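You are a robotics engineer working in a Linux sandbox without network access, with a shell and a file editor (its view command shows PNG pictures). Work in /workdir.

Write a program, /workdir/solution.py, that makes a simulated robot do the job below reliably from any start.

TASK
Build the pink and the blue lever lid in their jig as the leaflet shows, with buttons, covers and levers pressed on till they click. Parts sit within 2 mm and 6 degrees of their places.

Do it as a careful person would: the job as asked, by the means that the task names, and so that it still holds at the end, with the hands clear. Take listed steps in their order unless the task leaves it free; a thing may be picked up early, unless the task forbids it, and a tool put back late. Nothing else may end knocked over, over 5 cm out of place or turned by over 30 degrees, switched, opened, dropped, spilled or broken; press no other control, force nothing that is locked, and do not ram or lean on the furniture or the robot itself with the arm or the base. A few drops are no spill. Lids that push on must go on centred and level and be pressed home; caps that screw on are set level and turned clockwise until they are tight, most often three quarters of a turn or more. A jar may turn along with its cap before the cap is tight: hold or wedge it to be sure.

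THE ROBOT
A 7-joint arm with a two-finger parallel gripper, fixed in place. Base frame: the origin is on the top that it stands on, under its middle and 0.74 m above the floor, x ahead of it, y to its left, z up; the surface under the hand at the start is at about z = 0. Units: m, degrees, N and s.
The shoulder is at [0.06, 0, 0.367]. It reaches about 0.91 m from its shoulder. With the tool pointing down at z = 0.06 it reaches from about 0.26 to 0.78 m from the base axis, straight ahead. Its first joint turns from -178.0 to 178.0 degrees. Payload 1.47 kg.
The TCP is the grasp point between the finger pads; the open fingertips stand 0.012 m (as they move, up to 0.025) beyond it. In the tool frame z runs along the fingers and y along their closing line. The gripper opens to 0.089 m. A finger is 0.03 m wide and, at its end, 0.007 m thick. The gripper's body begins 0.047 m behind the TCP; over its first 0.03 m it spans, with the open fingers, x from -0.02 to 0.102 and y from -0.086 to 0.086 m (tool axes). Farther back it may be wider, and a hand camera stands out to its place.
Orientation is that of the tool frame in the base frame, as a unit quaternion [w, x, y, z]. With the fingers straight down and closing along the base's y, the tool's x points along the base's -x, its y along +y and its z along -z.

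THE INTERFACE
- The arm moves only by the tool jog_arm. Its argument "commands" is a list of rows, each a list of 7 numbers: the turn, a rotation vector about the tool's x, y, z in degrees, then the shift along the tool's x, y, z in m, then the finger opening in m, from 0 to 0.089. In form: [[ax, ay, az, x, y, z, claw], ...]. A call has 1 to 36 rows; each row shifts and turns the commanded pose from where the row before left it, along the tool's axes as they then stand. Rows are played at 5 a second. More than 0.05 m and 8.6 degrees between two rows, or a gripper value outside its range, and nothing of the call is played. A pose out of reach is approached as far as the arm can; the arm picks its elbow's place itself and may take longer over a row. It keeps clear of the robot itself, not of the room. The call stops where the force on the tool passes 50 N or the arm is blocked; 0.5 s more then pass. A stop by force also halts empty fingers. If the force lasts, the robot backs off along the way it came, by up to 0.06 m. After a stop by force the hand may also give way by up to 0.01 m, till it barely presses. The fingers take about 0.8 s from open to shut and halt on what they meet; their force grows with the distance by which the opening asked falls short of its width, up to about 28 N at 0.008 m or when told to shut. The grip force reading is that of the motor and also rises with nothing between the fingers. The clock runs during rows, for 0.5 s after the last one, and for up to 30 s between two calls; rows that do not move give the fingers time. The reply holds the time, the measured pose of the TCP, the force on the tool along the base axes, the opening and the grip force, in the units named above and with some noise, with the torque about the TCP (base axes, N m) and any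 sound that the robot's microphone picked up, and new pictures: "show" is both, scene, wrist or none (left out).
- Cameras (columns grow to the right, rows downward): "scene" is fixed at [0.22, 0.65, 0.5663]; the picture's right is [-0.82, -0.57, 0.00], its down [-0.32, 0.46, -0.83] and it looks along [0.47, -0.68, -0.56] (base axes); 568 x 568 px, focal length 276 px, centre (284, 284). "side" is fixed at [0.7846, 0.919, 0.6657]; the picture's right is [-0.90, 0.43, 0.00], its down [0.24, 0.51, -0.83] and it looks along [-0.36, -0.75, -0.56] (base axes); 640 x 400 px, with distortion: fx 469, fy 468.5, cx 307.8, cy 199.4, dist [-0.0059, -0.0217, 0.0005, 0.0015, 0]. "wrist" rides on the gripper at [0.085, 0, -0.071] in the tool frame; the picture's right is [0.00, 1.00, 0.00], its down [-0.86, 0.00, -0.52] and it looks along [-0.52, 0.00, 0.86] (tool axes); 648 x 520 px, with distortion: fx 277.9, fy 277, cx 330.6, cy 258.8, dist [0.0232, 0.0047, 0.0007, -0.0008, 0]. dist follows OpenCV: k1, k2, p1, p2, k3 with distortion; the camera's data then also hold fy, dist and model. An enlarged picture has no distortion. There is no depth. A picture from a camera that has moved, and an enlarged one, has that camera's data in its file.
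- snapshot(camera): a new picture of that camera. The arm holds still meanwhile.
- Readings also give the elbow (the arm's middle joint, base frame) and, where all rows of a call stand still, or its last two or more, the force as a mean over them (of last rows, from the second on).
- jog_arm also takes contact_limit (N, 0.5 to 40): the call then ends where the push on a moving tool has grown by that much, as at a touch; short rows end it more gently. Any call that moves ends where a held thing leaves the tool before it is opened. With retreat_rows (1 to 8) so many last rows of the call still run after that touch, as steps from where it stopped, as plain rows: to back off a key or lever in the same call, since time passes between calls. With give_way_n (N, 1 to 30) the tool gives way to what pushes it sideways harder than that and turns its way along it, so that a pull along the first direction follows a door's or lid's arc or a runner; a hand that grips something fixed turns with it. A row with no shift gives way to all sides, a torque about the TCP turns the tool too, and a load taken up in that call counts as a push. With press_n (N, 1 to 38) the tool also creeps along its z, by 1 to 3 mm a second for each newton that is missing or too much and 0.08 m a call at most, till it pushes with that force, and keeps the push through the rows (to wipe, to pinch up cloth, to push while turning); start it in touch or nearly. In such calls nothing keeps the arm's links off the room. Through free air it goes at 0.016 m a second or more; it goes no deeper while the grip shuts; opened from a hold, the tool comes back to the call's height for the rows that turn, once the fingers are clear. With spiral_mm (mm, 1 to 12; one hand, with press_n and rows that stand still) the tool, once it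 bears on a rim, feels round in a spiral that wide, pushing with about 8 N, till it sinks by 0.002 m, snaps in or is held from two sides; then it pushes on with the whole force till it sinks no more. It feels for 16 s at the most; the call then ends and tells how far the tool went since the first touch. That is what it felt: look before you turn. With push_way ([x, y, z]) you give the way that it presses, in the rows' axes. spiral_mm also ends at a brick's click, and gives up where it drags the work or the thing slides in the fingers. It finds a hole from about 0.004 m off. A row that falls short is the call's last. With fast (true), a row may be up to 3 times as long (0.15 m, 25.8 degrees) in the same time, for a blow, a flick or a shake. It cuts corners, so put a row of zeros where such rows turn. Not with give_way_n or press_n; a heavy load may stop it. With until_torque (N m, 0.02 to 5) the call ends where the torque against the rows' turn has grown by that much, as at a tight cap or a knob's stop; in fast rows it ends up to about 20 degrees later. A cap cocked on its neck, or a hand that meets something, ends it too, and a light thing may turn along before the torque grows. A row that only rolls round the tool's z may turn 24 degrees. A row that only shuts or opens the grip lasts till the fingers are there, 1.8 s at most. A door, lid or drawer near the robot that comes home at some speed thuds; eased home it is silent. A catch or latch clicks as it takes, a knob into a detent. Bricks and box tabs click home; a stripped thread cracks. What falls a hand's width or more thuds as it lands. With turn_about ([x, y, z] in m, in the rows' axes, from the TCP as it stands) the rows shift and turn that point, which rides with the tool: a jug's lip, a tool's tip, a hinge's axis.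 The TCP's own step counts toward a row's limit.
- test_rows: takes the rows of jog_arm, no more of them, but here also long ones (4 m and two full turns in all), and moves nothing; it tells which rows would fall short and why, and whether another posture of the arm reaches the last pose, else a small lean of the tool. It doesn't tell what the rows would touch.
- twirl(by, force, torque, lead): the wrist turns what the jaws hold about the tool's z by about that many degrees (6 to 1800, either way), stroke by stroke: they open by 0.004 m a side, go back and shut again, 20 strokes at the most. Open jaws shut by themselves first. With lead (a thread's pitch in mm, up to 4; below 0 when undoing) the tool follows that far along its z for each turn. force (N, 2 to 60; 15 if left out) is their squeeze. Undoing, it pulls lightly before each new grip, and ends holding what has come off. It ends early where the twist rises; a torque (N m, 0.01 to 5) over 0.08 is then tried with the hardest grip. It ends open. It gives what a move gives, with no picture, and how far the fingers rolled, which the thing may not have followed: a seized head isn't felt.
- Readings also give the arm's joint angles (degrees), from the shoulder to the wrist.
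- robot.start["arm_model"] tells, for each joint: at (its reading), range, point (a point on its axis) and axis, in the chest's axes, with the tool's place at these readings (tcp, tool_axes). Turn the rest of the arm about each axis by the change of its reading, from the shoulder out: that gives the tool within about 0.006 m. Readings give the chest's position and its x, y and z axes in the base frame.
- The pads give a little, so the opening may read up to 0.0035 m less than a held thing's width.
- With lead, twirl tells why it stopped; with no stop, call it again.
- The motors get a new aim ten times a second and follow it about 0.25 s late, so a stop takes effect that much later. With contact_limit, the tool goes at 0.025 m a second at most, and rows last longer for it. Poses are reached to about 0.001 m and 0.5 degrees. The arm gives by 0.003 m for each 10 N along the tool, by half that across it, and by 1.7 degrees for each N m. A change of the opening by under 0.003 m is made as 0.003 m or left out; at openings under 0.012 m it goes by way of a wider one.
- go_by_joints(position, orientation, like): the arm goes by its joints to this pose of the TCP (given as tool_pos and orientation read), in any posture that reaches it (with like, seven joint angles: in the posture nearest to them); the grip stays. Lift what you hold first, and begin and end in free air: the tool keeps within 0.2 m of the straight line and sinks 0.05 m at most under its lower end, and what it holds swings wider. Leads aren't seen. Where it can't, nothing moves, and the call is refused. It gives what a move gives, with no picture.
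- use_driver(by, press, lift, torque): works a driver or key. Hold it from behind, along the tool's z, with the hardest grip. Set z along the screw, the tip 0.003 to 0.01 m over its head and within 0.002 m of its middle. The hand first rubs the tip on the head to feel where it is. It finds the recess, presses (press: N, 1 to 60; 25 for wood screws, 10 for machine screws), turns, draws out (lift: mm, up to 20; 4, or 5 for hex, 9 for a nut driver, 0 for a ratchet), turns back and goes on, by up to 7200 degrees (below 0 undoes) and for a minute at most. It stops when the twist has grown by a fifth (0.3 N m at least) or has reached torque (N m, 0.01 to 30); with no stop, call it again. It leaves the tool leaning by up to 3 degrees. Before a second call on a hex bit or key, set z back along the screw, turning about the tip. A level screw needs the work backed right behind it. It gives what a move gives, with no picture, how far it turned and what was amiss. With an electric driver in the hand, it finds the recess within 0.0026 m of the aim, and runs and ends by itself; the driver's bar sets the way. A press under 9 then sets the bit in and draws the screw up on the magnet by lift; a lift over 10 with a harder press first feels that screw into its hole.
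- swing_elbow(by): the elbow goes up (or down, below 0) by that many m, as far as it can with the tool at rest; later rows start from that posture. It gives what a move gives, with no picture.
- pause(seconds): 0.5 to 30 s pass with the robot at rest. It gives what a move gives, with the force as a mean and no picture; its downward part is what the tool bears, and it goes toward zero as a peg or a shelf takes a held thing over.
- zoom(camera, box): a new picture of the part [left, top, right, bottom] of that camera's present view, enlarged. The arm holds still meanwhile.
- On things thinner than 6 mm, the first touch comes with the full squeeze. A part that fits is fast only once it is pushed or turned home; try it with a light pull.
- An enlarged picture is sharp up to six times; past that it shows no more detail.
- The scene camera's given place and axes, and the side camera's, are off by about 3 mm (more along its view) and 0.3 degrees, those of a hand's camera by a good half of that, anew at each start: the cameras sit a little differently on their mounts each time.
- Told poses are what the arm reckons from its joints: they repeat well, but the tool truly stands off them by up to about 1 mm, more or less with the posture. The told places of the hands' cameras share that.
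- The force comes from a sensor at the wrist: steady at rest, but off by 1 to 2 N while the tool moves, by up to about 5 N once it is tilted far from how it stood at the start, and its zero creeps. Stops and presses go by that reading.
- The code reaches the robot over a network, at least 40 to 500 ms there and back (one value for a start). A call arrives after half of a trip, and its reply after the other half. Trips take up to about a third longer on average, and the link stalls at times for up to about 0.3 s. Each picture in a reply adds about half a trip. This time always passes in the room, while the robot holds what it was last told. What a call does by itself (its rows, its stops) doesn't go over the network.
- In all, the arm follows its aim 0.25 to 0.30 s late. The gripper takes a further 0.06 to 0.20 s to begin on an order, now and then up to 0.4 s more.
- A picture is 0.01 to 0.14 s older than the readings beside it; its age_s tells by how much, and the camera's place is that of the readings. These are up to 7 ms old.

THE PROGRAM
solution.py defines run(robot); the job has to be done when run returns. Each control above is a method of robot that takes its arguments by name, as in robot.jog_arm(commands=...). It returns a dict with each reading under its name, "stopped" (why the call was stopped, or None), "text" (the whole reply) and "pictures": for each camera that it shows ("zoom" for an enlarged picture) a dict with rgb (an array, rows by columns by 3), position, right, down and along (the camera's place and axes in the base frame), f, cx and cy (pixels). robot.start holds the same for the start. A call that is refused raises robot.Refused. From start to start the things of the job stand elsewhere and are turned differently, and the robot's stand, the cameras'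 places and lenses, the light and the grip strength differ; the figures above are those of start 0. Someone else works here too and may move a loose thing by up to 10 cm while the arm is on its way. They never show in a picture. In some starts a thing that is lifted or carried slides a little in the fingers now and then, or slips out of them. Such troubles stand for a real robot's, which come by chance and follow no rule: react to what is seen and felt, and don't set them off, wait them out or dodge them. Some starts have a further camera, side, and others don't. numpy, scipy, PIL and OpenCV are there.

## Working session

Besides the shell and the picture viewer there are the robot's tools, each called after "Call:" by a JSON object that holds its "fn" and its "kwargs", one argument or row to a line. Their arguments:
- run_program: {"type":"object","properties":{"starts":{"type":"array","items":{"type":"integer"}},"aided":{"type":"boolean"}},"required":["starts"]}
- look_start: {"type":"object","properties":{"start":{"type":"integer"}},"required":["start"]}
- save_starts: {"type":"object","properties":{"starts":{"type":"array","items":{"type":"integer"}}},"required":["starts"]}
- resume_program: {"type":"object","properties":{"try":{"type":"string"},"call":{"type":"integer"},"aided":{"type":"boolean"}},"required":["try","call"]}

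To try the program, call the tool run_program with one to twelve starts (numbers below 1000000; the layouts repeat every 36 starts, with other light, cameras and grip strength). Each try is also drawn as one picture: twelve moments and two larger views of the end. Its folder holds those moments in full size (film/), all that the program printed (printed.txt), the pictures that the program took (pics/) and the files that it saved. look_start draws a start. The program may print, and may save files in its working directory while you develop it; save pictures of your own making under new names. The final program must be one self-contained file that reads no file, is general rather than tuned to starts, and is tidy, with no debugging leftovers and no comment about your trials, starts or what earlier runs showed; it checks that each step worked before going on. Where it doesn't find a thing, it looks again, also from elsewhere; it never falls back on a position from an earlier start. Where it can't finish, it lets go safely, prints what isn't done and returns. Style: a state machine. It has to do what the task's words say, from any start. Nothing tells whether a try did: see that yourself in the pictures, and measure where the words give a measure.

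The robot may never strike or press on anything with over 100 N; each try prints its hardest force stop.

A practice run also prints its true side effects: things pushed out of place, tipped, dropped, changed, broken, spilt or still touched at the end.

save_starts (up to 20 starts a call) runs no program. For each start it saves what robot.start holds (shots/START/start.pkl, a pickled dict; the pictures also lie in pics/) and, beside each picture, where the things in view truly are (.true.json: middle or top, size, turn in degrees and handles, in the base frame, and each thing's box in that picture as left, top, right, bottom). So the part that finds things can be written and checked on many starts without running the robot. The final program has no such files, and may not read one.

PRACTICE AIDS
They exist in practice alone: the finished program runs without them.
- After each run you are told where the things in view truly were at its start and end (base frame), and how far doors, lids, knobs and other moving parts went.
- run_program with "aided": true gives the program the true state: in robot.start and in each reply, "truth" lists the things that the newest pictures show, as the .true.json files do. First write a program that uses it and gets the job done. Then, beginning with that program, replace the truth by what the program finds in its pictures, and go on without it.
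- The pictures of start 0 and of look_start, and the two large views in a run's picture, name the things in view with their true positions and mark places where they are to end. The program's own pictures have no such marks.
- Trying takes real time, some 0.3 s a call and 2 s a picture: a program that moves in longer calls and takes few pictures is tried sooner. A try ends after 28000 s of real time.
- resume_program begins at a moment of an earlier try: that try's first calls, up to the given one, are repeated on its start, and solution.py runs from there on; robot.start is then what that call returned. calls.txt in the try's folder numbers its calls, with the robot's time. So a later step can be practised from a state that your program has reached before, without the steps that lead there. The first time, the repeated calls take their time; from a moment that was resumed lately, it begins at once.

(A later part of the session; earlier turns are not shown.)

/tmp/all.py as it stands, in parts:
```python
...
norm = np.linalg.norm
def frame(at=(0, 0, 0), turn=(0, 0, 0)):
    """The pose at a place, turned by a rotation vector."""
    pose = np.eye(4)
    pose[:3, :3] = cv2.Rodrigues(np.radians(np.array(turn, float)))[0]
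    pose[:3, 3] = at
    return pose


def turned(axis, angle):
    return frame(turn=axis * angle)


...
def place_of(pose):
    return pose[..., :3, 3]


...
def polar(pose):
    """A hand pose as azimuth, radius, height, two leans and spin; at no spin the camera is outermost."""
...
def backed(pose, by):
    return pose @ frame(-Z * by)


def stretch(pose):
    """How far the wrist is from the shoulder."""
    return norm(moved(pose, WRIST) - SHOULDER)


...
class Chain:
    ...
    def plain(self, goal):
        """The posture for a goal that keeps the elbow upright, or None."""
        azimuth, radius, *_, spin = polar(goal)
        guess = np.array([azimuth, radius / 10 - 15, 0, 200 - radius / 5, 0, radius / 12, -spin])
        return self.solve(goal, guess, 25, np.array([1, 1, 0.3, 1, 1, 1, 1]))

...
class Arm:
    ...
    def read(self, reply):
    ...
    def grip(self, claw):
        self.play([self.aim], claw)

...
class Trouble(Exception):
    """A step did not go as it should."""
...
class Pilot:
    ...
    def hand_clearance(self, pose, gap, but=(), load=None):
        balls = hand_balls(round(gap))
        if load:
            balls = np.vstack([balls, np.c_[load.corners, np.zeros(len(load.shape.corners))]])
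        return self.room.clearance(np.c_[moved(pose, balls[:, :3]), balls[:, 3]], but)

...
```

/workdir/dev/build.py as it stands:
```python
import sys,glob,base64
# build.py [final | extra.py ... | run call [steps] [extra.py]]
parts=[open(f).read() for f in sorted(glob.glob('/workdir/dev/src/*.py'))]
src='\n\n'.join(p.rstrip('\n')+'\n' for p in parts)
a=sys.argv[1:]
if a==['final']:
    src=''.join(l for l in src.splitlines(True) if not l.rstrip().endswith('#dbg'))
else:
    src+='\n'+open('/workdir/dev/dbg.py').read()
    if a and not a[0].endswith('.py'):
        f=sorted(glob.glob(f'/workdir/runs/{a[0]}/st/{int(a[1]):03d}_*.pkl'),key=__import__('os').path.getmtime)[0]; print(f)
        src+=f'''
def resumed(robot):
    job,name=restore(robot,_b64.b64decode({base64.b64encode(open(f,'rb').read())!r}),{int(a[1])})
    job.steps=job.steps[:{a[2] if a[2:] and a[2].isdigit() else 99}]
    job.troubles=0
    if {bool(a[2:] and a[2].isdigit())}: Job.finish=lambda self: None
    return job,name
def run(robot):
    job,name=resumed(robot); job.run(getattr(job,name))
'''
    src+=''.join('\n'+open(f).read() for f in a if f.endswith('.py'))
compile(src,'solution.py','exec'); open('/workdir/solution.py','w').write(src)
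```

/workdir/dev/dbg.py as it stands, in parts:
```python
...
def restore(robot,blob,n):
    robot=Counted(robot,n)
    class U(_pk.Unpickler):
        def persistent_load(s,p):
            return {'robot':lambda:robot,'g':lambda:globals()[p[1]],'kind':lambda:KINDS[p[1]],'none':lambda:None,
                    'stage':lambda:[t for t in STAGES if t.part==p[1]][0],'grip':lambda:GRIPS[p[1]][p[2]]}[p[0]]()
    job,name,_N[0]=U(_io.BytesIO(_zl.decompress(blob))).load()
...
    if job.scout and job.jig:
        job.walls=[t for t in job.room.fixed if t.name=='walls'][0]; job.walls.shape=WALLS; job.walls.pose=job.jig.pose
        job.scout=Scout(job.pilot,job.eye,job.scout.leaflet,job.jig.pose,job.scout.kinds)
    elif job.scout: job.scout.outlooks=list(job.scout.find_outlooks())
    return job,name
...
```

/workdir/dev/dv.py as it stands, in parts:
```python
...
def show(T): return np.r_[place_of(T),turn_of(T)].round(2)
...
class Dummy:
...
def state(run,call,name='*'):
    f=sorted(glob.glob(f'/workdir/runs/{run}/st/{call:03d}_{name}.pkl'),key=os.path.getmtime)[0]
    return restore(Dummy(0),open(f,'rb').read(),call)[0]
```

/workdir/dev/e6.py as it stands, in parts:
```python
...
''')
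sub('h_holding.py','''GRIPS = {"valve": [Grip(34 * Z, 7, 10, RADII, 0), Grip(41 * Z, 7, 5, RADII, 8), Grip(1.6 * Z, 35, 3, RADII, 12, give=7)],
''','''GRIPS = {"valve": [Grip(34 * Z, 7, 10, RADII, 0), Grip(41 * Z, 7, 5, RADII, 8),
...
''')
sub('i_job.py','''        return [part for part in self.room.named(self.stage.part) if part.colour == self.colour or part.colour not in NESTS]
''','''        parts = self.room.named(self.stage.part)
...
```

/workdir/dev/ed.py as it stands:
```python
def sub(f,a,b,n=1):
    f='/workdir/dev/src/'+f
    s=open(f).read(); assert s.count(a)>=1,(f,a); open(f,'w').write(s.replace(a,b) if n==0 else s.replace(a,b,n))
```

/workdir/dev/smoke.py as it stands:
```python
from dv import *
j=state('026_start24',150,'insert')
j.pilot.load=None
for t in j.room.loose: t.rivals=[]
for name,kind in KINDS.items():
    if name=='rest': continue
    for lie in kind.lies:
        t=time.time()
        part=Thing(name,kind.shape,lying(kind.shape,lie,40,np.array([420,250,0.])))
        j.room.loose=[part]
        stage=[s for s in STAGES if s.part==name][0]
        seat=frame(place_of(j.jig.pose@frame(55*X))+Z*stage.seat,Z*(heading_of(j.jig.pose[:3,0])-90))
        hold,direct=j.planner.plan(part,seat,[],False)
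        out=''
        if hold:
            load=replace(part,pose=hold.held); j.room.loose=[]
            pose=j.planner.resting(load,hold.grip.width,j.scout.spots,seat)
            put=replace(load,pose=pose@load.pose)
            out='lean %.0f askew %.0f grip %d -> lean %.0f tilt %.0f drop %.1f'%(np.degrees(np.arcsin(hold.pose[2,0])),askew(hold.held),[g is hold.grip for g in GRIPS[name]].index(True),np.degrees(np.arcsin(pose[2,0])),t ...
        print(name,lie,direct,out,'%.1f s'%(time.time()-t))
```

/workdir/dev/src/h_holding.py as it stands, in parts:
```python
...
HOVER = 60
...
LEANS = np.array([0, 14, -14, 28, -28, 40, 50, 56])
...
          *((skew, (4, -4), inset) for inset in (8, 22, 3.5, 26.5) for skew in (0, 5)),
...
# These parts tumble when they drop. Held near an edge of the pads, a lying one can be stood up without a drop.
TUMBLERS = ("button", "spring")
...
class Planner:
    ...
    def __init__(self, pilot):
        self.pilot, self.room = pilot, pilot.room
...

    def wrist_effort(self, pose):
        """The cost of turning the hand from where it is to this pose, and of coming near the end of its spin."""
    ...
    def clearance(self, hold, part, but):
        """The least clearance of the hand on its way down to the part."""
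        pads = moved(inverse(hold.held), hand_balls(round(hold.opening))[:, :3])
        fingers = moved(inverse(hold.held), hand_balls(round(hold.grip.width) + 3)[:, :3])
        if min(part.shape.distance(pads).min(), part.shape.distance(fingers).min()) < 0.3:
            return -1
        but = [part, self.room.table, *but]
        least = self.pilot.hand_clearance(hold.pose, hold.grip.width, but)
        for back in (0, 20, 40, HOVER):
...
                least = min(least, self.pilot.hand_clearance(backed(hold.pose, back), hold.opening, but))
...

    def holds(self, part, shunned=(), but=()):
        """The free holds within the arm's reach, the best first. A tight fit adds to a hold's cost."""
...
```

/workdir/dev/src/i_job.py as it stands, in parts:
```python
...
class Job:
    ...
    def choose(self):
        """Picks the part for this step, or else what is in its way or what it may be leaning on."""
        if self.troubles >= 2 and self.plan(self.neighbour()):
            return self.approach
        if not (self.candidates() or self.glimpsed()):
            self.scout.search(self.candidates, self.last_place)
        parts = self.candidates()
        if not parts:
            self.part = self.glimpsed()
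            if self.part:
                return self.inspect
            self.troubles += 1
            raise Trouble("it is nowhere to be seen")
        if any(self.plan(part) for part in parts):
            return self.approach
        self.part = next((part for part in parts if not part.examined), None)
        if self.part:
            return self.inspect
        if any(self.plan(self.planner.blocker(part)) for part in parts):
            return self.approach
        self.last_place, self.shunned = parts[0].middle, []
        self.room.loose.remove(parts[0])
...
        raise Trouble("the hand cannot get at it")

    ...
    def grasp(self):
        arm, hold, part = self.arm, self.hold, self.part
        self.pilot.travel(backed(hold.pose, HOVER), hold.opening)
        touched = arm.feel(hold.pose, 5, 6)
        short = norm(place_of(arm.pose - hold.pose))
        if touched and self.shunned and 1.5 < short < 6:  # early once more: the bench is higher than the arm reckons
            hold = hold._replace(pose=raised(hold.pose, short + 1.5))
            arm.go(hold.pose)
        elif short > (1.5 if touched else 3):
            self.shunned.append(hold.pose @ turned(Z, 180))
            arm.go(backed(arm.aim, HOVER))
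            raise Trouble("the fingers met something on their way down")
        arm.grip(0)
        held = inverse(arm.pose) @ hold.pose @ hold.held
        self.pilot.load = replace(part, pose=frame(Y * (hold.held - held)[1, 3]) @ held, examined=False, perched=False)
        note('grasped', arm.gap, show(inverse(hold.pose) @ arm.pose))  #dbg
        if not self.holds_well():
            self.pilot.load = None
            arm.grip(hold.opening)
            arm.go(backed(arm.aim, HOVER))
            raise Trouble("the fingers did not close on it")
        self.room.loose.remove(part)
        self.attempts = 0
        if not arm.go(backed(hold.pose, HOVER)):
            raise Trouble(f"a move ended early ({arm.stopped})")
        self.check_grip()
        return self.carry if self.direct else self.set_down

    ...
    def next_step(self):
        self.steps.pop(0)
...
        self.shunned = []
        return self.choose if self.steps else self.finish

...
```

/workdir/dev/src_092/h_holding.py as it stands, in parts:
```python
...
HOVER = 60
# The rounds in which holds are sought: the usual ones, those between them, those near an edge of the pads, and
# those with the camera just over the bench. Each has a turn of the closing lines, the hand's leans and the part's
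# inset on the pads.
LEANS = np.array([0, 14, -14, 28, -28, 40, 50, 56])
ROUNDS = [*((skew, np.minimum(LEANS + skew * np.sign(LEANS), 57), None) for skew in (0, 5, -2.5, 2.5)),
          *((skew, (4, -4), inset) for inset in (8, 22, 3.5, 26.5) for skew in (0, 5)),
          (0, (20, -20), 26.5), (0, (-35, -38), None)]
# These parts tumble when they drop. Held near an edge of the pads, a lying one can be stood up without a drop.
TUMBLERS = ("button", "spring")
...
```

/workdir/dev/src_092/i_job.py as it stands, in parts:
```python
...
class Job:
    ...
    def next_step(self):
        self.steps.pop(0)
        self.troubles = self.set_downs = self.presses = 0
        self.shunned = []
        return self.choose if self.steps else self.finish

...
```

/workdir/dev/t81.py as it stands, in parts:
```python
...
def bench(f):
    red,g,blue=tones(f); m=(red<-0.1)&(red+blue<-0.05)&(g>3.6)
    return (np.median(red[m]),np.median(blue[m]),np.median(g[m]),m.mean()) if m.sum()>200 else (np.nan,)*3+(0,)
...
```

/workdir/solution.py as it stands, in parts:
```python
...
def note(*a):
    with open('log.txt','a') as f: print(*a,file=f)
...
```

```bash
cd /workdir/dev; grep -n "leeway" src/*.py | head -3; python3 - <<'EOF'
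from ed import sub
sub('h_holding.py','''# The rounds in which holds are sought: the usual ones, those between them, those near an edge of the pads, and
# those with the camera just over the bench. Each has a turn of the closing lines, the hand's leans and the part's
# inset on the pads.
LEANS = np.array([0, 14, -14, 28, -28, 40, 50, 56])
ROUNDS = [*((skew, np.minimum(LEANS + skew * np.sign(LEANS), 57), None) for skew in (0, 5, -2.5, 2.5)),
          *((skew, (4, -4), inset) for inset in (8, 22, 3.5, 26.5) for skew in (0, 5)),
          (0, (20, -20), 26.5), (0, (-35, -38), None)]
''','''# The rounds in which holds are sought: the usual ones, those between them, those near an edge of the pads, those
# with the camera just over the bench, and last a fine grid. Each has a turn of the closing lines, the hand's leans
# and the part's inset on the pads.
LEANS = np.array([0, 14, -14, 28, -28, 40, 50, 56])
SKEWS = 0, 5, -2.5, 2.5
ROUNDS = [*((skew, np.minimum(LEANS + skew * np.sign(LEANS), 57), None) for skew in SKEWS),
          *((skew, (4, -4), inset) for inset in (8, 22, 3.5, 26.5) for skew in (0, 5)),
          (0, (20, -20), 26.5), (0, (-35, -38), None),
          *((skew, np.arange(-36, 55, 3) + skew / 2, None) for skew in SKEWS)]
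''')
sub('h_holding.py','''        self.pilot, self.room = pilot, pilot.room

    def wrist_effort''','''        self.pilot, self.room = pilot, pilot.room
        self.leeway = 0  # how far the hand may reach into the margins of other things as it takes a part

    def wrist_effort''')
sub('h_holding.py','''        least = self.pilot.hand_clearance(hold.pose, hold.grip.width, but)
        for back in (0, 20, 40, HOVER):
            if least > 0:
                least = min(least, self.pilot.hand_clearance(backed(hold.pose, back), hold.opening, but))
        return least
''','''        least = self.pilot.hand_clearance(hold.pose, hold.grip.width, but)
        for back in (0, 20, 40, HOVER):
            if least + self.leeway > 0:
                least = min(least, self.pilot.hand_clearance(backed(hold.pose, back), hold.opening, but))
        return least + self.leeway
''')
sub('i_job.py','''        self.room.loose.remove(parts[0])
        raise Trouble("the hand cannot get at it")''','''        self.room.loose.remove(parts[0])
        self.planner.leeway = min(self.planner.leeway + 1.5, 3)
        raise Trouble("the hand cannot get at it")''')
sub('i_job.py','''        self.troubles = self.set_downs = self.presses = 0
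        self.shunned = []
        return self.choose if''','''        self.troubles = self.set_downs = self.presses = self.planner.leeway = 0
        self.shunned = []
        return self.choose if''')
s=open('dbg.py').read()
if 'leeway' not in s: open('dbg.py','w').write(s.replace("    job.__dict__.setdefault('presses',0)\n","    job.__dict__.setdefault('presses',0); job.planner.__dict__.setdefault('leeway',0)\n"))
EOF
cat > t95.py <<'EOF'
from dv import *
import multiprocessing as mp
cases=[('091_start180','cover',(764,223)),('091_start183','button',(844,66)),('083_start151','button',(189,-51)),('063_start118','spring',(161,12)),('095_start176','lever',(382,138))]
ALL=list(ROUNDS)
def work(case):
    global ROUNDS
    run,name,xy=case
    for f in sorted(glob.glob(f'/workdir/runs/{run}/st/*_grasp.pkl')):
        call=int(os.path.basename(f)[:3])
        if call<40: continue
        blob=open(f,'rb').read()
        U=restore(Dummy(0),blob,0)[0]
        if U.part.name==name and norm(place_of(U.part.pose)[:2]-xy)<5: break
    j=U; rng=np.random.default_rng(0); things=[j.scout.leaflet,*j.room.loose]; base=[t.pose.copy() for t in things]
    res=[]
    for k in range(12):
        for t,b in zip(things,base): t.pose=frame(np.r_[rng.normal(0,2 if t.name=='leaflet' else 0.7,2),0])@b
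        r=''
        for rounds,lee in ((ALL[:-4],0),(ALL,0),(ALL,1.5),(ALL,3)):
            ROUNDS=rounds; j.planner.leeway=lee
            if next(j.planner.holds(j.part),None): break
            r+='x'
        res.append(r or '.')
    return case,res
with mp.Pool(2) as p:
    for o in p.imap(work,cases): print(o,flush=True)
EOF
time OMP_NUM_THREADS=1 timeout 500 python3 t95.py
```

```text
(('091_start180', 'cover', (764, 223)), ['.', '.', '.', '.', '.', '.', '.', '.', '.', '.', '.', '.'])
(('091_start183', 'button', (844, 66)), ['.', '.', '.', '.', '.', '.', '.', '.', '.', '.', '.', '.'])
(('083_start151', 'button', (189, -51)), ['.', '.', '.', '.', '.', '.', '.', '.', '.', '.', '.', '.'])
(('063_start118', 'spring', (161, 12)), ['.', '.', '.', '.', '.', '.', '.', '.', '.', '.', '.', '.'])
(('095_start176', 'lever', (382, 138)), ['.', '.', '.', '.', '.', '.', '.', '.', '.', '.', '.', '.'])
real	1m22.475s
user	2m1.556s
sys	0m0.146s
```

```bash
cd /workdir/dev; cat > t96.py <<'EOF'
from dv import *
ALL=list(ROUNDS)
j=state('095_start183',262,'choose')
part=[t for t in j.room.loose if t.name=='button'][0]
j2=[restore(Dummy(0),open(f,'rb').read(),0)[0] for f in sorted(glob.glob('/workdir/runs/091_start183/st/*_grasp.pkl'))[9:10]][0]
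print(j2.part.name,[(t.name,show(t.pose)) for t in j2.room.loose if norm(t.middle-part.middle)<200])
print([(t.name,show(t.pose)) for t in j.room.loose if norm(t.middle-part.middle)<200])
print('chain',j.arm.chain.points[[1,3,5]], j2.arm.chain.points[[1,3,5]], j.arm.chain.low,j2.arm.chain.low)
t=time.time()
for h in islice(j.planner.holds(part),6): print(polar(h.pose).round(1),h.opening,'%.1f'%j.planner.clearance(h,part,()),'stretch %.0f'%stretch(h.pose),'J4 %.0f'%j.arm.chain.plain(h.pose)[3],'%.1f s'%(time.time()-t))
rng=np.random.default_rng(0); things=[j.scout.leaflet,*j.room.loose]; base=[t.pose.copy() for t in things]
res=[]
for k in range(20):
    for t,b in zip(things,base): t.pose=frame(np.r_[rng.normal(0,2 if t.name=='leaflet' else 0.7,2),0])@b
    r=''
    for rounds,lee in ((ALL[:-4],0),(ALL,0),(ALL,1.5),(ALL,3)):
        ROUNDS=rounds; j.planner.leeway=lee
        if next(j.planner.holds(part),None): break
        r+='x'
    res.append(r or '.')
print(res)
EOF
time python3 t96.py
```

```text
button [('rest', array([718.1, 143.2,   0. ,   0. ,   0. , 134.8])), ('lever', array([732.8, 212.7,   1.3,  -0.6,  -5. ,  -2.7])), ('button', array([843.7,  65.6,   0. ,   0. ,   0. ,   0. ]))]
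[('rest', array([718.3, 144.7,  -0. ,   0. ,   0. , -45.1])), ('lever', array([733.7, 211.4,   0.1,  -1.5,  -5.3,  -2.6])), ('button', array([843.9,  64.9,   0. ,   0. ,   0. ,   0. ]))]
chain [[ 59.8  -0.  367.1]
 [124.4 240.8 529.8]
 [409.3  40.9 577.1]] [[ 59.8  -0.  367.1]
 [124.4 240.8 529.8]
 [409.3  40.9 577.1]] [-169. -110. -169.   36. -169.  -89. -169.] [-169. -110. -169.   36. -169.  -89. -169.]
[  5.2 781.4  30.4 -36.5 -30.4 -50.2] 28 0.7 stretch 700 J4 42 2.4 s
[  5.2 780.7  29.9 -38.8 -32.3 -50.2] 28 0.8 stretch 698 J4 43 2.4 s
[  5.2 781.4  30.4 -36.5 -30.4 -50.2] 21 0.8 stretch 700 J4 42 2.4 s
[  5.2 780.7  31.9 -38.8 -32.3 -50.2] 21 2.8 stretch 698 J4 44 2.4 s
[  5.2 780.7  29.9 -38.8 -32.3 -50.2] 21 0.8 stretch 698 J4 43 2.5 s
[  5.2 781.4  32.4 -36.5 -30.4 -50.2] 21 1.8 stretch 700 J4 43 2.5 s
['.', '.', '.', '.', '.', '.', '.', '.', '.', '.', '.', '.', '.', '.', '.', '.', '.', '.', '.', '.']
real	0m25.495s
user	0m25.625s
sys	0m0.056s
```

```bash
cd /workdir/dev; sed -i 's/^from dv import \*/from dv import *\nimport dv/; s/ROUNDS=rounds; j.planner/dv.ROUNDS=rounds; j.planner/' t95.py t96.py; (OMP_NUM_THREADS=1 python3 t96.py | tail -1); OMP_NUM_THREADS=1 timeout 450 python3 t95.py
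```

```text
['.', 'x', '.', '.', '.', '.', '.', '.', '.', 'x', '.', 'x', '.', 'x', 'x', '.', '.', '.', 'x', '.']
(('091_start180', 'cover', (764, 223)), ['.', '.', '.', '.', '.', '.', '.', '.', '.', '.', '.', '.'])
(('091_start183', 'button', (844, 66)), ['.', '.', '.', '.', '.', '.', '.', '.', '.', '.', '.', 'x'])
(('083_start151', 'button', (189, -51)), ['.', '.', '.', '.', '.', '.', '.', '.', '.', '.', '.', '.'])
(('063_start118', 'spring', (161, 12)), ['.', '.', '.', '.', '.', '.', '.', '.', '.', '.', '.', '.'])
(('095_start176', 'lever', (382, 138)), ['.', '.', '.', '.', '.', '.', '.', '.', '.', '.', '.', '.'])
```

```bash
cd /workdir/dev; python3 build.py && python3 smoke.py | wc -l; awk 'length>120 && !/#dbg/' src/*.py; python3 build.py 095_start183 262 1
```

```text
40
/workdir/runs/095_start183/st/262_choose.pkl
```

Call:
{"fn": "resume_program", "kwargs": {
  "try": "095_start183",
  "call": 261
}}

```text
start 183: the program ran to its end; ended at 542 s after 51 calls; force stops 0; side effects: none; picture: runs/096_start183/film.png
truly, at the start (base frame, m): lid valve middle [0.654, 0.371, 0.023], turned -8.0 degrees; valve seal middle [0.522, 0.195, 0.006], turned 137.0 degrees; lid stopper middle [0.564, 0.04, 0.012], turned 2.0 degrees; valve spring middle [0.622, 0.14, 0.008], turned -156.0 degrees; lid valve middle [0.509, -0.031, 0.023], turned 104.0 degrees; valve seal middle [0.438, -0.169, 0.006], turned 13.0 degrees; lid stopper middle [0.374, -0.123, 0.012], turned -46.0 degrees; valve spring middle [0.279, 0.043, 0.008], turned -74.0 degrees; valve button middle [0.845, 0.064, 0.006], turned 88.0 degrees; lid cover middle [0.558, 0.307, 0.014], turned -76.0 degrees; lid lever middle [0.734, 0.212, 0.005], turned -3.0 degrees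; valve button middle [0.341, -0.414, 0.006], turned -177.0 degrees; lid cover middle [0.381, -0.253, 0.014], turned -109.0 degrees; lid lever middle [0.343, -0.347, 0.005], turned 150.0 degrees; leaflet middle [0.679, -0.141, 0.133], turned -136.0 degrees
truly, at the end (base frame, m): lid valve middle [0.368, -0.007, 0.035], turned -39.0 degrees; valve seal middle [0.445, 0.07, 0.022], turned 126.0 degrees; lid stopper middle [0.446, 0.071, 0.032], turned 7.0 degrees; valve spring middle [0.368, -0.007, 0.041], turned -175.0 degrees; lid valve middle [0.445, 0.071, 0.035], turned 112.0 degrees; valve seal middle [0.368, -0.007, 0.022], turned 41.0 degrees; lid stopper middle [0.368, -0.007, 0.032], turned -31.0 degrees; valve spring middle [0.445, 0.07, 0.041], turned -76.0 degrees; valve button middle [0.368, -0.007, 0.056], turned 34.0 degrees; lid cover middle [0.558, 0.307, 0.014], turned -76.0 degrees; lid lever middle [0.734, 0.212, 0.005], turned -3.0 degrees; valve button middle [0.445, 0.071, 0.056], turned -112.0 degrees; lid cover middle [0.381, -0.253, 0.014], turned -109.0 degrees; lid lever middle [0.343, -0.347, 0.005], turned 150.0 degrees; leaflet middle [0.68, -0.143, 0.133], turned -137.0 degrees
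button of the blue lid: the fingers met something on their way down
```

```bash
cd /workdir/dev; grep -v "cast\|view " ../runs/096_start183/log.txt | head -60 | cut -c1-210
```

```text
STATE choose button blue 307 s call 262
plan button [843.9  64.9   0.    0.    0.    0. ] [  5.2 781.4  30.4 -36.5 -30.4 -50.2] open 28 cost 21.7 False
STATE approach button blue 311 s call 262
   t451.0 [  3.8 650.  210.6   0.1  -0.1  80. ] J [  3.  42.   1.  76.  -0.  62. -80.] F [-0.1  0.1  0.1] g28.0   
   t455.6 [  7.8 753.7 211.1 -37.9 -28.5 -52.9] J [ 21.  53.  -8.  70. -52.  46.  97.] F [-0.2  0.  -0.6] g28.0   
   t458.0 [  7.8 754.1  71.6 -37.8 -28.6 -52.8] J [ 22.  70. -11.  62. -54.  40. 106.] F [ 0.   0.3 -0.5] g28.0   
   t459.3 [  7.8 754.1  71.7 -37.8 -28.6 -52.8] J [ 22.  70. -11.  62. -54.  40. 106.] F [-0.   0.2 -0.5] g28.0   
  seen button red [843.9  65.1   0.    0.    0.    0. ] (174, 0.89, 1.0, 0.67) w4.0; doubts
plan button [843.9  65.1   0.    0.    0.    0. ] [  5.2 780.   31.8 -36.2 -35.9 -45.2] open 21 cost 25.8 False
STATE grasp button blue 324 s call 267
   t465.3 [  7.7 749.   71.7 -37.8 -34.5 -47.8] J [ 25.  67. -16.  69. -62.  33. 113.] F [ 0.3 -0.3 -0.3] g21.1   
   t469.0 [  5.3 779.8  35.2 -36.3 -35.9 -45.5] J [ 19.  80. -15.  52. -58.  33. 106.] F [ 0.1  0.1 -0.3] g21.1  stopped in row 12: the force on the tool changed by as much as was asked; the commanded pose now 
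   t471.0 [  7.8 746.3  70.9 -37.8 -34.2 -48. ] J [ 26.  67. -17.  70. -61.  32. 113.] F [ 0.1  0.  -0.5] g21.1   
TROUBLE the fingers met something on their way down 
STATE recover button blue 329 s call 270
   t472.3 [  7.8 746.4  71.  -37.8 -34.2 -48. ] J [ 26.  67. -17.  70. -61.  32. 113.] F [ 0.1  0.1 -0.5] g21.1   
STATE choose button blue 329 s call 271
plan button [843.9  65.1   0.    0.    0.    0. ] [  5.2 780.   31.8 -36.2 -35.9 -45.2] open 21 cost 39.7 False
STATE approach button blue 334 s call 271
   t477.7 [  7.8 747.8  70.1 -37.8 -34.3 -47.9] J [ 26.  68. -17.  69. -61.  32. 113.] F [ 0.   0.1 -0.3] g21.1   
   t479.1 [  7.8 747.8  70.2 -37.8 -34.3 -47.9] J [ 26.  68. -17.  69. -61.  32. 113.] F [-0.   0.1 -0.4] g21.1   
  seen button red [843.7  65.1   0.    0.    0.    0. ] (177, 0.88, 1.0, 0.68) w4.0; doubts
plan button [843.7  65.1   0.    0.    0.    0. ] [  5.2 779.8  31.8 -36.2 -35.9 -45.2] open 21 cost 39.6 False
STATE grasp button blue 341 s call 274
   t487.2 [  5.2 779.9  32.7 -36.2 -36.  -45.3] J [ 19.  80. -15.  52. -58.  33. 106.] F [-0.1  0.8  0.6] g21.1   
   t488.7 [  5.2 780.1  31.6 -36.3 -35.8 -45.3] J [ 19.  80. -15.  52. -57.  33. 106.] F [-0.   0.3  0. ] g14.0   
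grasped 14.0 [ 0.  -0.1  0.4 -0.1 -0.  -0. ]
   t490.0 [  7.8 748.   69.8 -37.8 -34.2 -47.8] J [ 26.  68. -18.  69. -60.  32. 112.] F [ 0.3  0.  -0.7] g14.0   
STATE set_down button blue 347 s call 277
  way Turnover(lean=np.int64(51), roll=0, tilt=np.int64(0), cost=np.float64(0.05110091187945039))
   t491.2 [  7.7 747.8  75.1 -37.8 -34.2 -47.8] J [ 26.  67. -18.  70. -60.  32. 112.] F [ 0.1  0.  -0.5] g14.0   
   t493.0 [ 14.  584.3  75.1 -50.7   3.7 -93.9] J [ 35.  59.  -6.  79. -44.  71. 136.] F [ 0.2 -0.1 -0.7] g14.0   
   t494.2 [ 13.9 584.3  56.5 -50.7   3.6 -93.8] J [ 34.  62.  -6.  77. -44.  70. 137.] F [-0.1 -0.3 -0.7] g14.0   
   t497.0 [ 10.7 583.5  31.2 -50.9   0.8 -90.7] J [ 32.  64.  -8.  79. -45.  66. 138.] F [0.2 0.3 1.1] g14.0   
   t498.2 [ 10.7 583.3  29.7 -50.9   0.8 -90.6] J [ 32.  64.  -8.  79. -46.  66. 138.] F [0.2 0.  0.1] g26.0   
   t499.5 [ 15.3 585.6  67.5 -50.7   4.7 -95.2] J [ 36.  61.  -7.  76. -43.  72. 136.] F [-0.2 -0.4 -0.9] g26.0   
   t500.8 [ 15.2 585.7  67.8 -50.6   4.8 -95.2] J [ 36.  61.  -7.  76. -43.  72. 136.] F [-0.  -0.2 -0.6] g26.0   
  seen button red [634.6  98.6   0.    0.    0.    0. ] (179, 0.89, 1.0, 0.7) w4.0; doubts
STATE choose button blue 358 s call 285
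plan button [634.6  98.6   0.    0.    0.    0. ] [  9.7 583.   27.4   0.    0.  -99.7] open 28 cost 0.8 True
STATE approach button blue 358 s call 285
   t503.4 [ 15.3 585.7  87.2 -50.7   4.7 -95.2] J [ 36.  58.  -7.  78. -43.  73. 135.] F [ 0.1 -0.2 -0.6] g28.8   
   t505.3 [  9.8 582.8  86.6  -0.    0.3 -99.6] J [ 10.  41.  -1. 100.   1.  39.  99.] F [-0.1 -0.1  0.2] g28.8   
   t506.7 [  9.7 583.   87.   -0.    0.3 -99.5] J [ 10.  41.  -1. 100.   1.  39.  99.] F [0.  0.2 0. ] g28.8   
  seen button red [634.8  98.5   0.    0.    0.    0. ] (186, 0.88, 1.0, 0.64) w4.0; doubts
plan button [634.8  98.5   0.    0.    0.    0. ] [  9.7 583.2  27.4   0.    0.  -99.7] open 28 cost 0.0 True
STATE grasp button blue 361 s call 289
   t511.0 [  9.7 583.2  27.2   0.   -0.3 -99.5] J [10. 49. -1. 98.  1. 33. 99.] F [0.  0.  0.1] g28.8   
   t512.6 [  9.7 582.9  27.    0.1  -0.1 -99.5] J [10. 49. -1. 98.  1. 33. 99.] F [-0.  -0.   0.1] g13.6   
grasped 13.6 [ 0.3  0.2  0.4  0.1 -0.1 -0.2]
   t514.1 [  9.7 583.   87.5   0.1  -0.1 -99.6] J [ 11.  41.  -1. 100.   1.  38.  99.] F [0.1 0.1 0.1] g13.6   
STATE carry button blue 366 s call 292
   t515.3 [  9.7 582.8  98.4   0.   -0.3 -99.6] J [ 11.  40.  -1. 101.   2.  40.  99.] F [ 0.2  0.  -0.4] g13.6   
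   t517.6 [  -1.4  307.4   98.9   -0.1    0.1 -103.1] J [  4.   3.  -5. 162.   1.  15. 103.] F [0.1 0.1 0.1] g13.6   
STATE line_up button blue 369 s call 294
   t518.9 [  -1.4  307.7   98.9   -0.1    0.1 -103.1] J [  4.   3.  -5. 162.   1.  15. 103.] F [ 0.1  0.1 -0. ] g13.6   
held [0.5 0.3 0. ] [-0.   0.3  0. ] 0.38
base stopper [-0.2 -0.4  0. ] [0. 0. 0.] 0.58
STATE insert button blue 371 s call 296
   t520.7 [  -1.4  307.8   89.4    0.6   -0.2 -103.2] J [  3.   6.  -4. 162.   4.  12. 100.] F [0. 0. 0.] g13.6   
```

View /workdir/runs/096_start183/film.png

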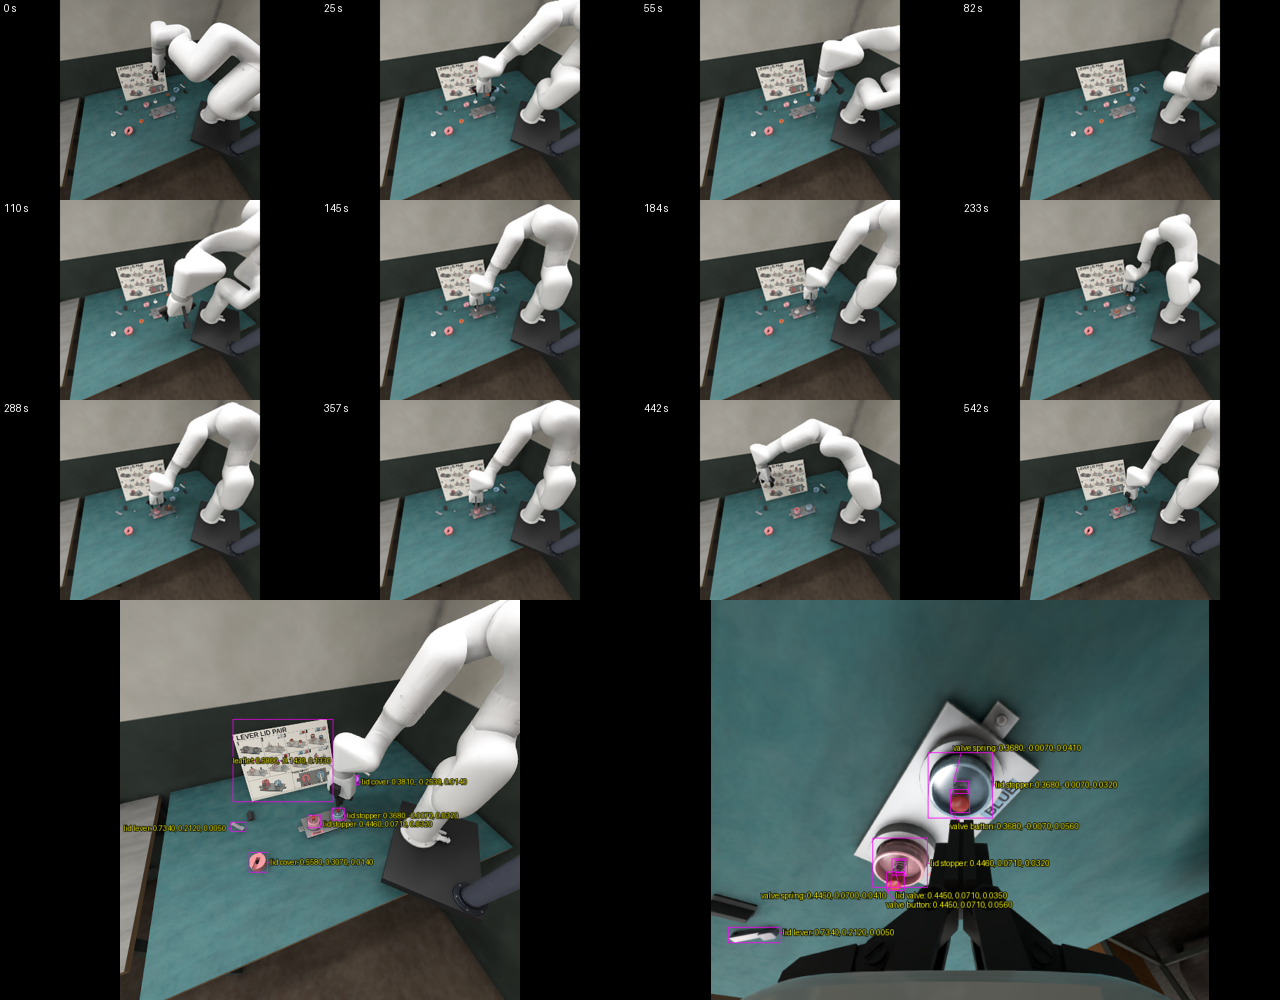

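```bash
cd /workdir/dev; python3 - <<'EOF'
from ed import sub
sub('i_job.py','''            self.shunned.append(hold.pose @ turned(Z, 180))
''','''            self.shunned.append(hold.pose @ turned(Z, 180))
            self.planner.leeway = max(self.planner.leeway - 1.5, -1.5)
''')
sub('h_holding.py','''        self.leeway = 0  # how far the hand may reach into the margins of other things as it takes a part
''','''        self.leeway = 0  # by how much the margins of other things shrink for the hand as it takes a part
''')
EOF
python3 build.py 095_start183 262 1
```

```text
/workdir/runs/095_start183/st/262_choose.pkl
```

Call:
{"fn": "resume_program", "kwargs": {
  "try": "095_start183",
  "call": 261
}}

```text
start 183: the program ran to its end; ended at 537 s after 48 calls; force stops 0; side effects: none; picture: runs/097_start183/film.png
truly, at the start (base frame, m): lid valve middle [0.654, 0.371, 0.023], turned -8.0 degrees; valve seal middle [0.522, 0.195, 0.006], turned 137.0 degrees; lid stopper middle [0.564, 0.04, 0.012], turned 2.0 degrees; valve spring middle [0.622, 0.14, 0.008], turned -156.0 degrees; lid valve middle [0.509, -0.031, 0.023], turned 104.0 degrees; valve seal middle [0.438, -0.169, 0.006], turned 13.0 degrees; lid stopper middle [0.374, -0.123, 0.012], turned -46.0 degrees; valve spring middle [0.279, 0.043, 0.008], turned -74.0 degrees; valve button middle [0.845, 0.064, 0.006], turned 88.0 degrees; lid cover middle [0.558, 0.307, 0.014], turned -76.0 degrees; lid lever middle [0.734, 0.212, 0.005], turned -3.0 degrees; valve button middle [0.341, -0.414, 0.006], turned -177.0 degrees; lid cover middle [0.381, -0.253, 0.014], turned -109.0 degrees; lid lever middle [0.343, -0.347, 0.005], turned 150.0 degrees; leaflet middle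 [0.679, -0.141, 0.133], turned -136.0 degrees
truly, at the end (base frame, m): lid valve middle [0.368, -0.007, 0.035], turned -39.0 degrees; lid stopper middle [0.446, 0.071, 0.032], turned 7.0 degrees; valve spring middle [0.368, -0.007, 0.041], turned -175.0 degrees; lid valve middle [0.445, 0.071, 0.035], turned 112.0 degrees; lid stopper middle [0.368, -0.007, 0.032], turned -31.0 degrees; valve spring middle [0.445, 0.07, 0.041], turned -76.0 degrees; valve button middle [0.368, -0.007, 0.056], turned 38.0 degrees; lid cover middle [0.558, 0.307, 0.014], turned -76.0 degrees; lid lever middle [0.734, 0.212, 0.005], turned -3.0 degrees; valve button middle [0.445, 0.071, 0.056], turned -112.0 degrees; lid cover middle [0.381, -0.253, 0.014], turned -109.0 degrees; lid lever middle [0.343, -0.347, 0.005], turned 150.0 degrees; leaflet middle [0.68, -0.143, 0.133], turned -136.0 degrees
button of the blue lid: the fingers met something on their way down
```

```bash
cd /workdir/dev; grep "^plan\|TROUBLE\|grasped" ../runs/097_start183/log.txt | cut -c1-170
```

```text
plan button [843.9  64.9   0.    0.    0.    0. ] [  5.2 781.4  30.4 -36.5 -30.4 -50.2] open 28 cost 21.7 False
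plan button [843.8  65.1   0.    0.    0.    0. ] [  5.2 779.9  31.8 -36.2 -35.9 -45.2] open 21 cost 25.7 False
TROUBLE the fingers met something on their way down 
plan button [843.8  65.1   0.    0.    0.    0. ] [  5.2 781.4  32.4 -36.5 -30.4 -50.2] open 21 cost 38.2 False
plan button [843.9  65.2   0.    0.    0.    0. ] [  5.2 781.5  32.4 -36.5 -30.4 -50.2] open 21 cost 38.2 False
grasped 13.6 [ 0.4  0.1  0.3 -0.2  0.3 -0.2]
plan button [634.3 101.3   0.    0.    0.    0. ] [  10.   583.2   27.4    0.     0.  -100. ] open 28 cost 0.8 True
plan button [634.2 100.9   0.    0.    0.    0. ] [  10.   583.1   27.4    0.     0.  -100. ] open 28 cost 0.0 True
grasped 13.6 [-0.2 -0.1  0.3  0.   0.  -0. ]
```

```bash
cd /workdir/dev; python3 build.py && python3 smoke.py | wc -l; python3 build.py final; cp ../solution.py final_098.py; rm -rf src_098; cp -r src src_098; diff final_092.py final_098.py; awk 'length>120' ../solution.py; grep -c "dbg\|note(\|open(" ../solution.py; python3 -m pyflakes ../solution.py 2>&1 | head
```

```text
40
246,249c246,250
< WALLS = Shape([box((-900, 900), (-300, -105), (0, 1200)), box((-900, -650), (-105, 1200), (0, 1200)),
<                box((650, 900), (-105, 1200), (0, 1200))])
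< BENCH = box((-620, 620), (-85, 660), (-10, 10))
< MID_BENCH = box((-540, 540), (-20, 560), (-10, 10))
---
> # The bench and what bounds it, in the axes of the jig, which is bolted to its middle.
> WALLS = Shape([box((-900, 900), (-620, -425), (0, 1200)), box((-900, -650), (-425, 900), (0, 1200)),
>                box((650, 900), (-425, 900), (0, 1200))])
> BENCH = box((-625, 625), (-403, 352), (-10, 10))
> MID_BENCH = box((-540, 540), (-330, 250), (-10, 10))
1328,1331c1329,1332
<     def __init__(self, pilot, eye, leaflet):
<         self.pilot, self.room, self.eye, self.leaflet = pilot, pilot.room, eye, leaflet
<         self.kinds = [JIG_KIND]
<         grid = moved(leaflet.pose, np.array(list(product(range(-570, 571, 30), range(-70, 651, 30), [0]))))
---
>     def __init__(self, pilot, eye, leaflet, bench, kinds):
>         self.pilot, self.room, self.eye = pilot, pilot.room, eye
>         self.leaflet, self.bench, self.kinds = leaflet, bench, kinds
>         grid = moved(bench, np.array(list(product(range(-570, 571, 30), range(-382, 339, 30), [0]))))
1334c1335
<         self.safe_spots = self.spots[MID_BENCH.distance(moved(inverse(leaflet.pose), self.spots)) < 0]
---
>         self.safe_spots = self.spots[MID_BENCH.distance(moved(inverse(bench), self.spots)) < 0]
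1384c1385
<             behind = moved(inverse(self.leaflet.pose), view.on_level(view.project(points), 0))
---
>             behind = moved(inverse(self.bench), view.on_level(view.project(points), 0))
1401c1402
<         clear = bench_pixels(view, screens, leaflet.pose)
---
>         clear = bench_pixels(view, screens, self.bench)
1456c1457
<                 part.pose = fit_spring(part, views, self.room.screens(), self.leaflet.pose)
---
>                 part.pose = fit_spring(part, views, self.room.screens(), self.bench)
1492,1494c1493,1495
< # The rounds in which holds are sought: the usual ones, those between them, those near an edge of the pads, and
< # those with the camera just over the bench. Each has a turn of the closing lines, the hand's leans and the part's
< # inset on the pads.
---
> # The rounds in which holds are sought: the usual ones, those between them, those near an edge of the pads, those
> # with the camera just over the bench, and last a fine grid. Each has a turn of the closing lines, the hand's leans
> # and the part's inset on the pads.
1496c1497,1498
< ROUNDS = [*((skew, np.minimum(LEANS + skew * np.sign(LEANS), 57), None) for skew in (0, 5, -2.5, 2.5)),
---
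> SKEWS = 0, 5, -2.5, 2.5
> ROUNDS = [*((skew, np.minimum(LEANS + skew * np.sign(LEANS), 57), None) for skew in SKEWS),
1498c1500,1501
<           (0, (20, -20), 26.5), (0, (-35, -38), None)]
---
>           (0, (20, -20), 26.5), (0, (-35, -38), None),
>           *((skew, np.arange(-36, 55, 3) + skew / 2, None) for skew in SKEWS)]
1562a1566
>         self.leeway = 0  # by how much the margins of other things shrink for the hand as it takes a part
1603c1607
<             if least > 0:
---
>             if least + self.leeway > 0:
1605c1609
<         return least
---
>         return least + self.leeway
1744c1748
<         self.scout = self.jig = self.part = self.hold = self.last_place = None
---
>         self.scout = self.walls = self.jig = self.part = self.hold = self.last_place = None
1837c1841
<         """Finds the leaflet, which stands at the back of the bench."""
---
>         """Finds the leaflet. It stands at the back of the bench, and so tells roughly where bench and walls are."""
1842,1843c1846,1848
<         self.room.fixed += [leaflet, Thing("walls", WALLS, found.pose, 10)]
<         self.scout = Scout(self.pilot, self.eye, leaflet)
---
>         self.walls = Thing("walls", WALLS, found.pose @ frame(310 * Y), 18)
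>         self.room.fixed += [leaflet, self.walls]
>         self.scout = Scout(self.pilot, self.eye, leaflet, self.walls.pose, [JIG_KIND])
1870c1875
<         """Finds the jig, and from looks at it from several sides also how the camera sits on the hand."""
---
>         """Finds the jig, and by it the walls; from looks at it from several sides also how the camera sits."""
1884c1889,1890
<         self.room.loose, self.scout.kinds = [], list(KINDS.values())
---
>         self.room.loose, self.walls.pose, self.walls.margin = [], found.pose, 10
>         self.scout = Scout(self.pilot, self.eye, self.scout.leaflet, found.pose, list(KINDS.values()))
1915a1922
>         self.planner.leeway = min(self.planner.leeway + 1.5, 3)
1962a1970
>             self.planner.leeway = max(self.planner.leeway - 1.5, -1.5)
2150c2158
<         self.troubles = self.set_downs = self.presses = 0
---
>         self.troubles = self.set_downs = self.presses = self.planner.leeway = 0
0
python3.13: No module named pyflakes
```

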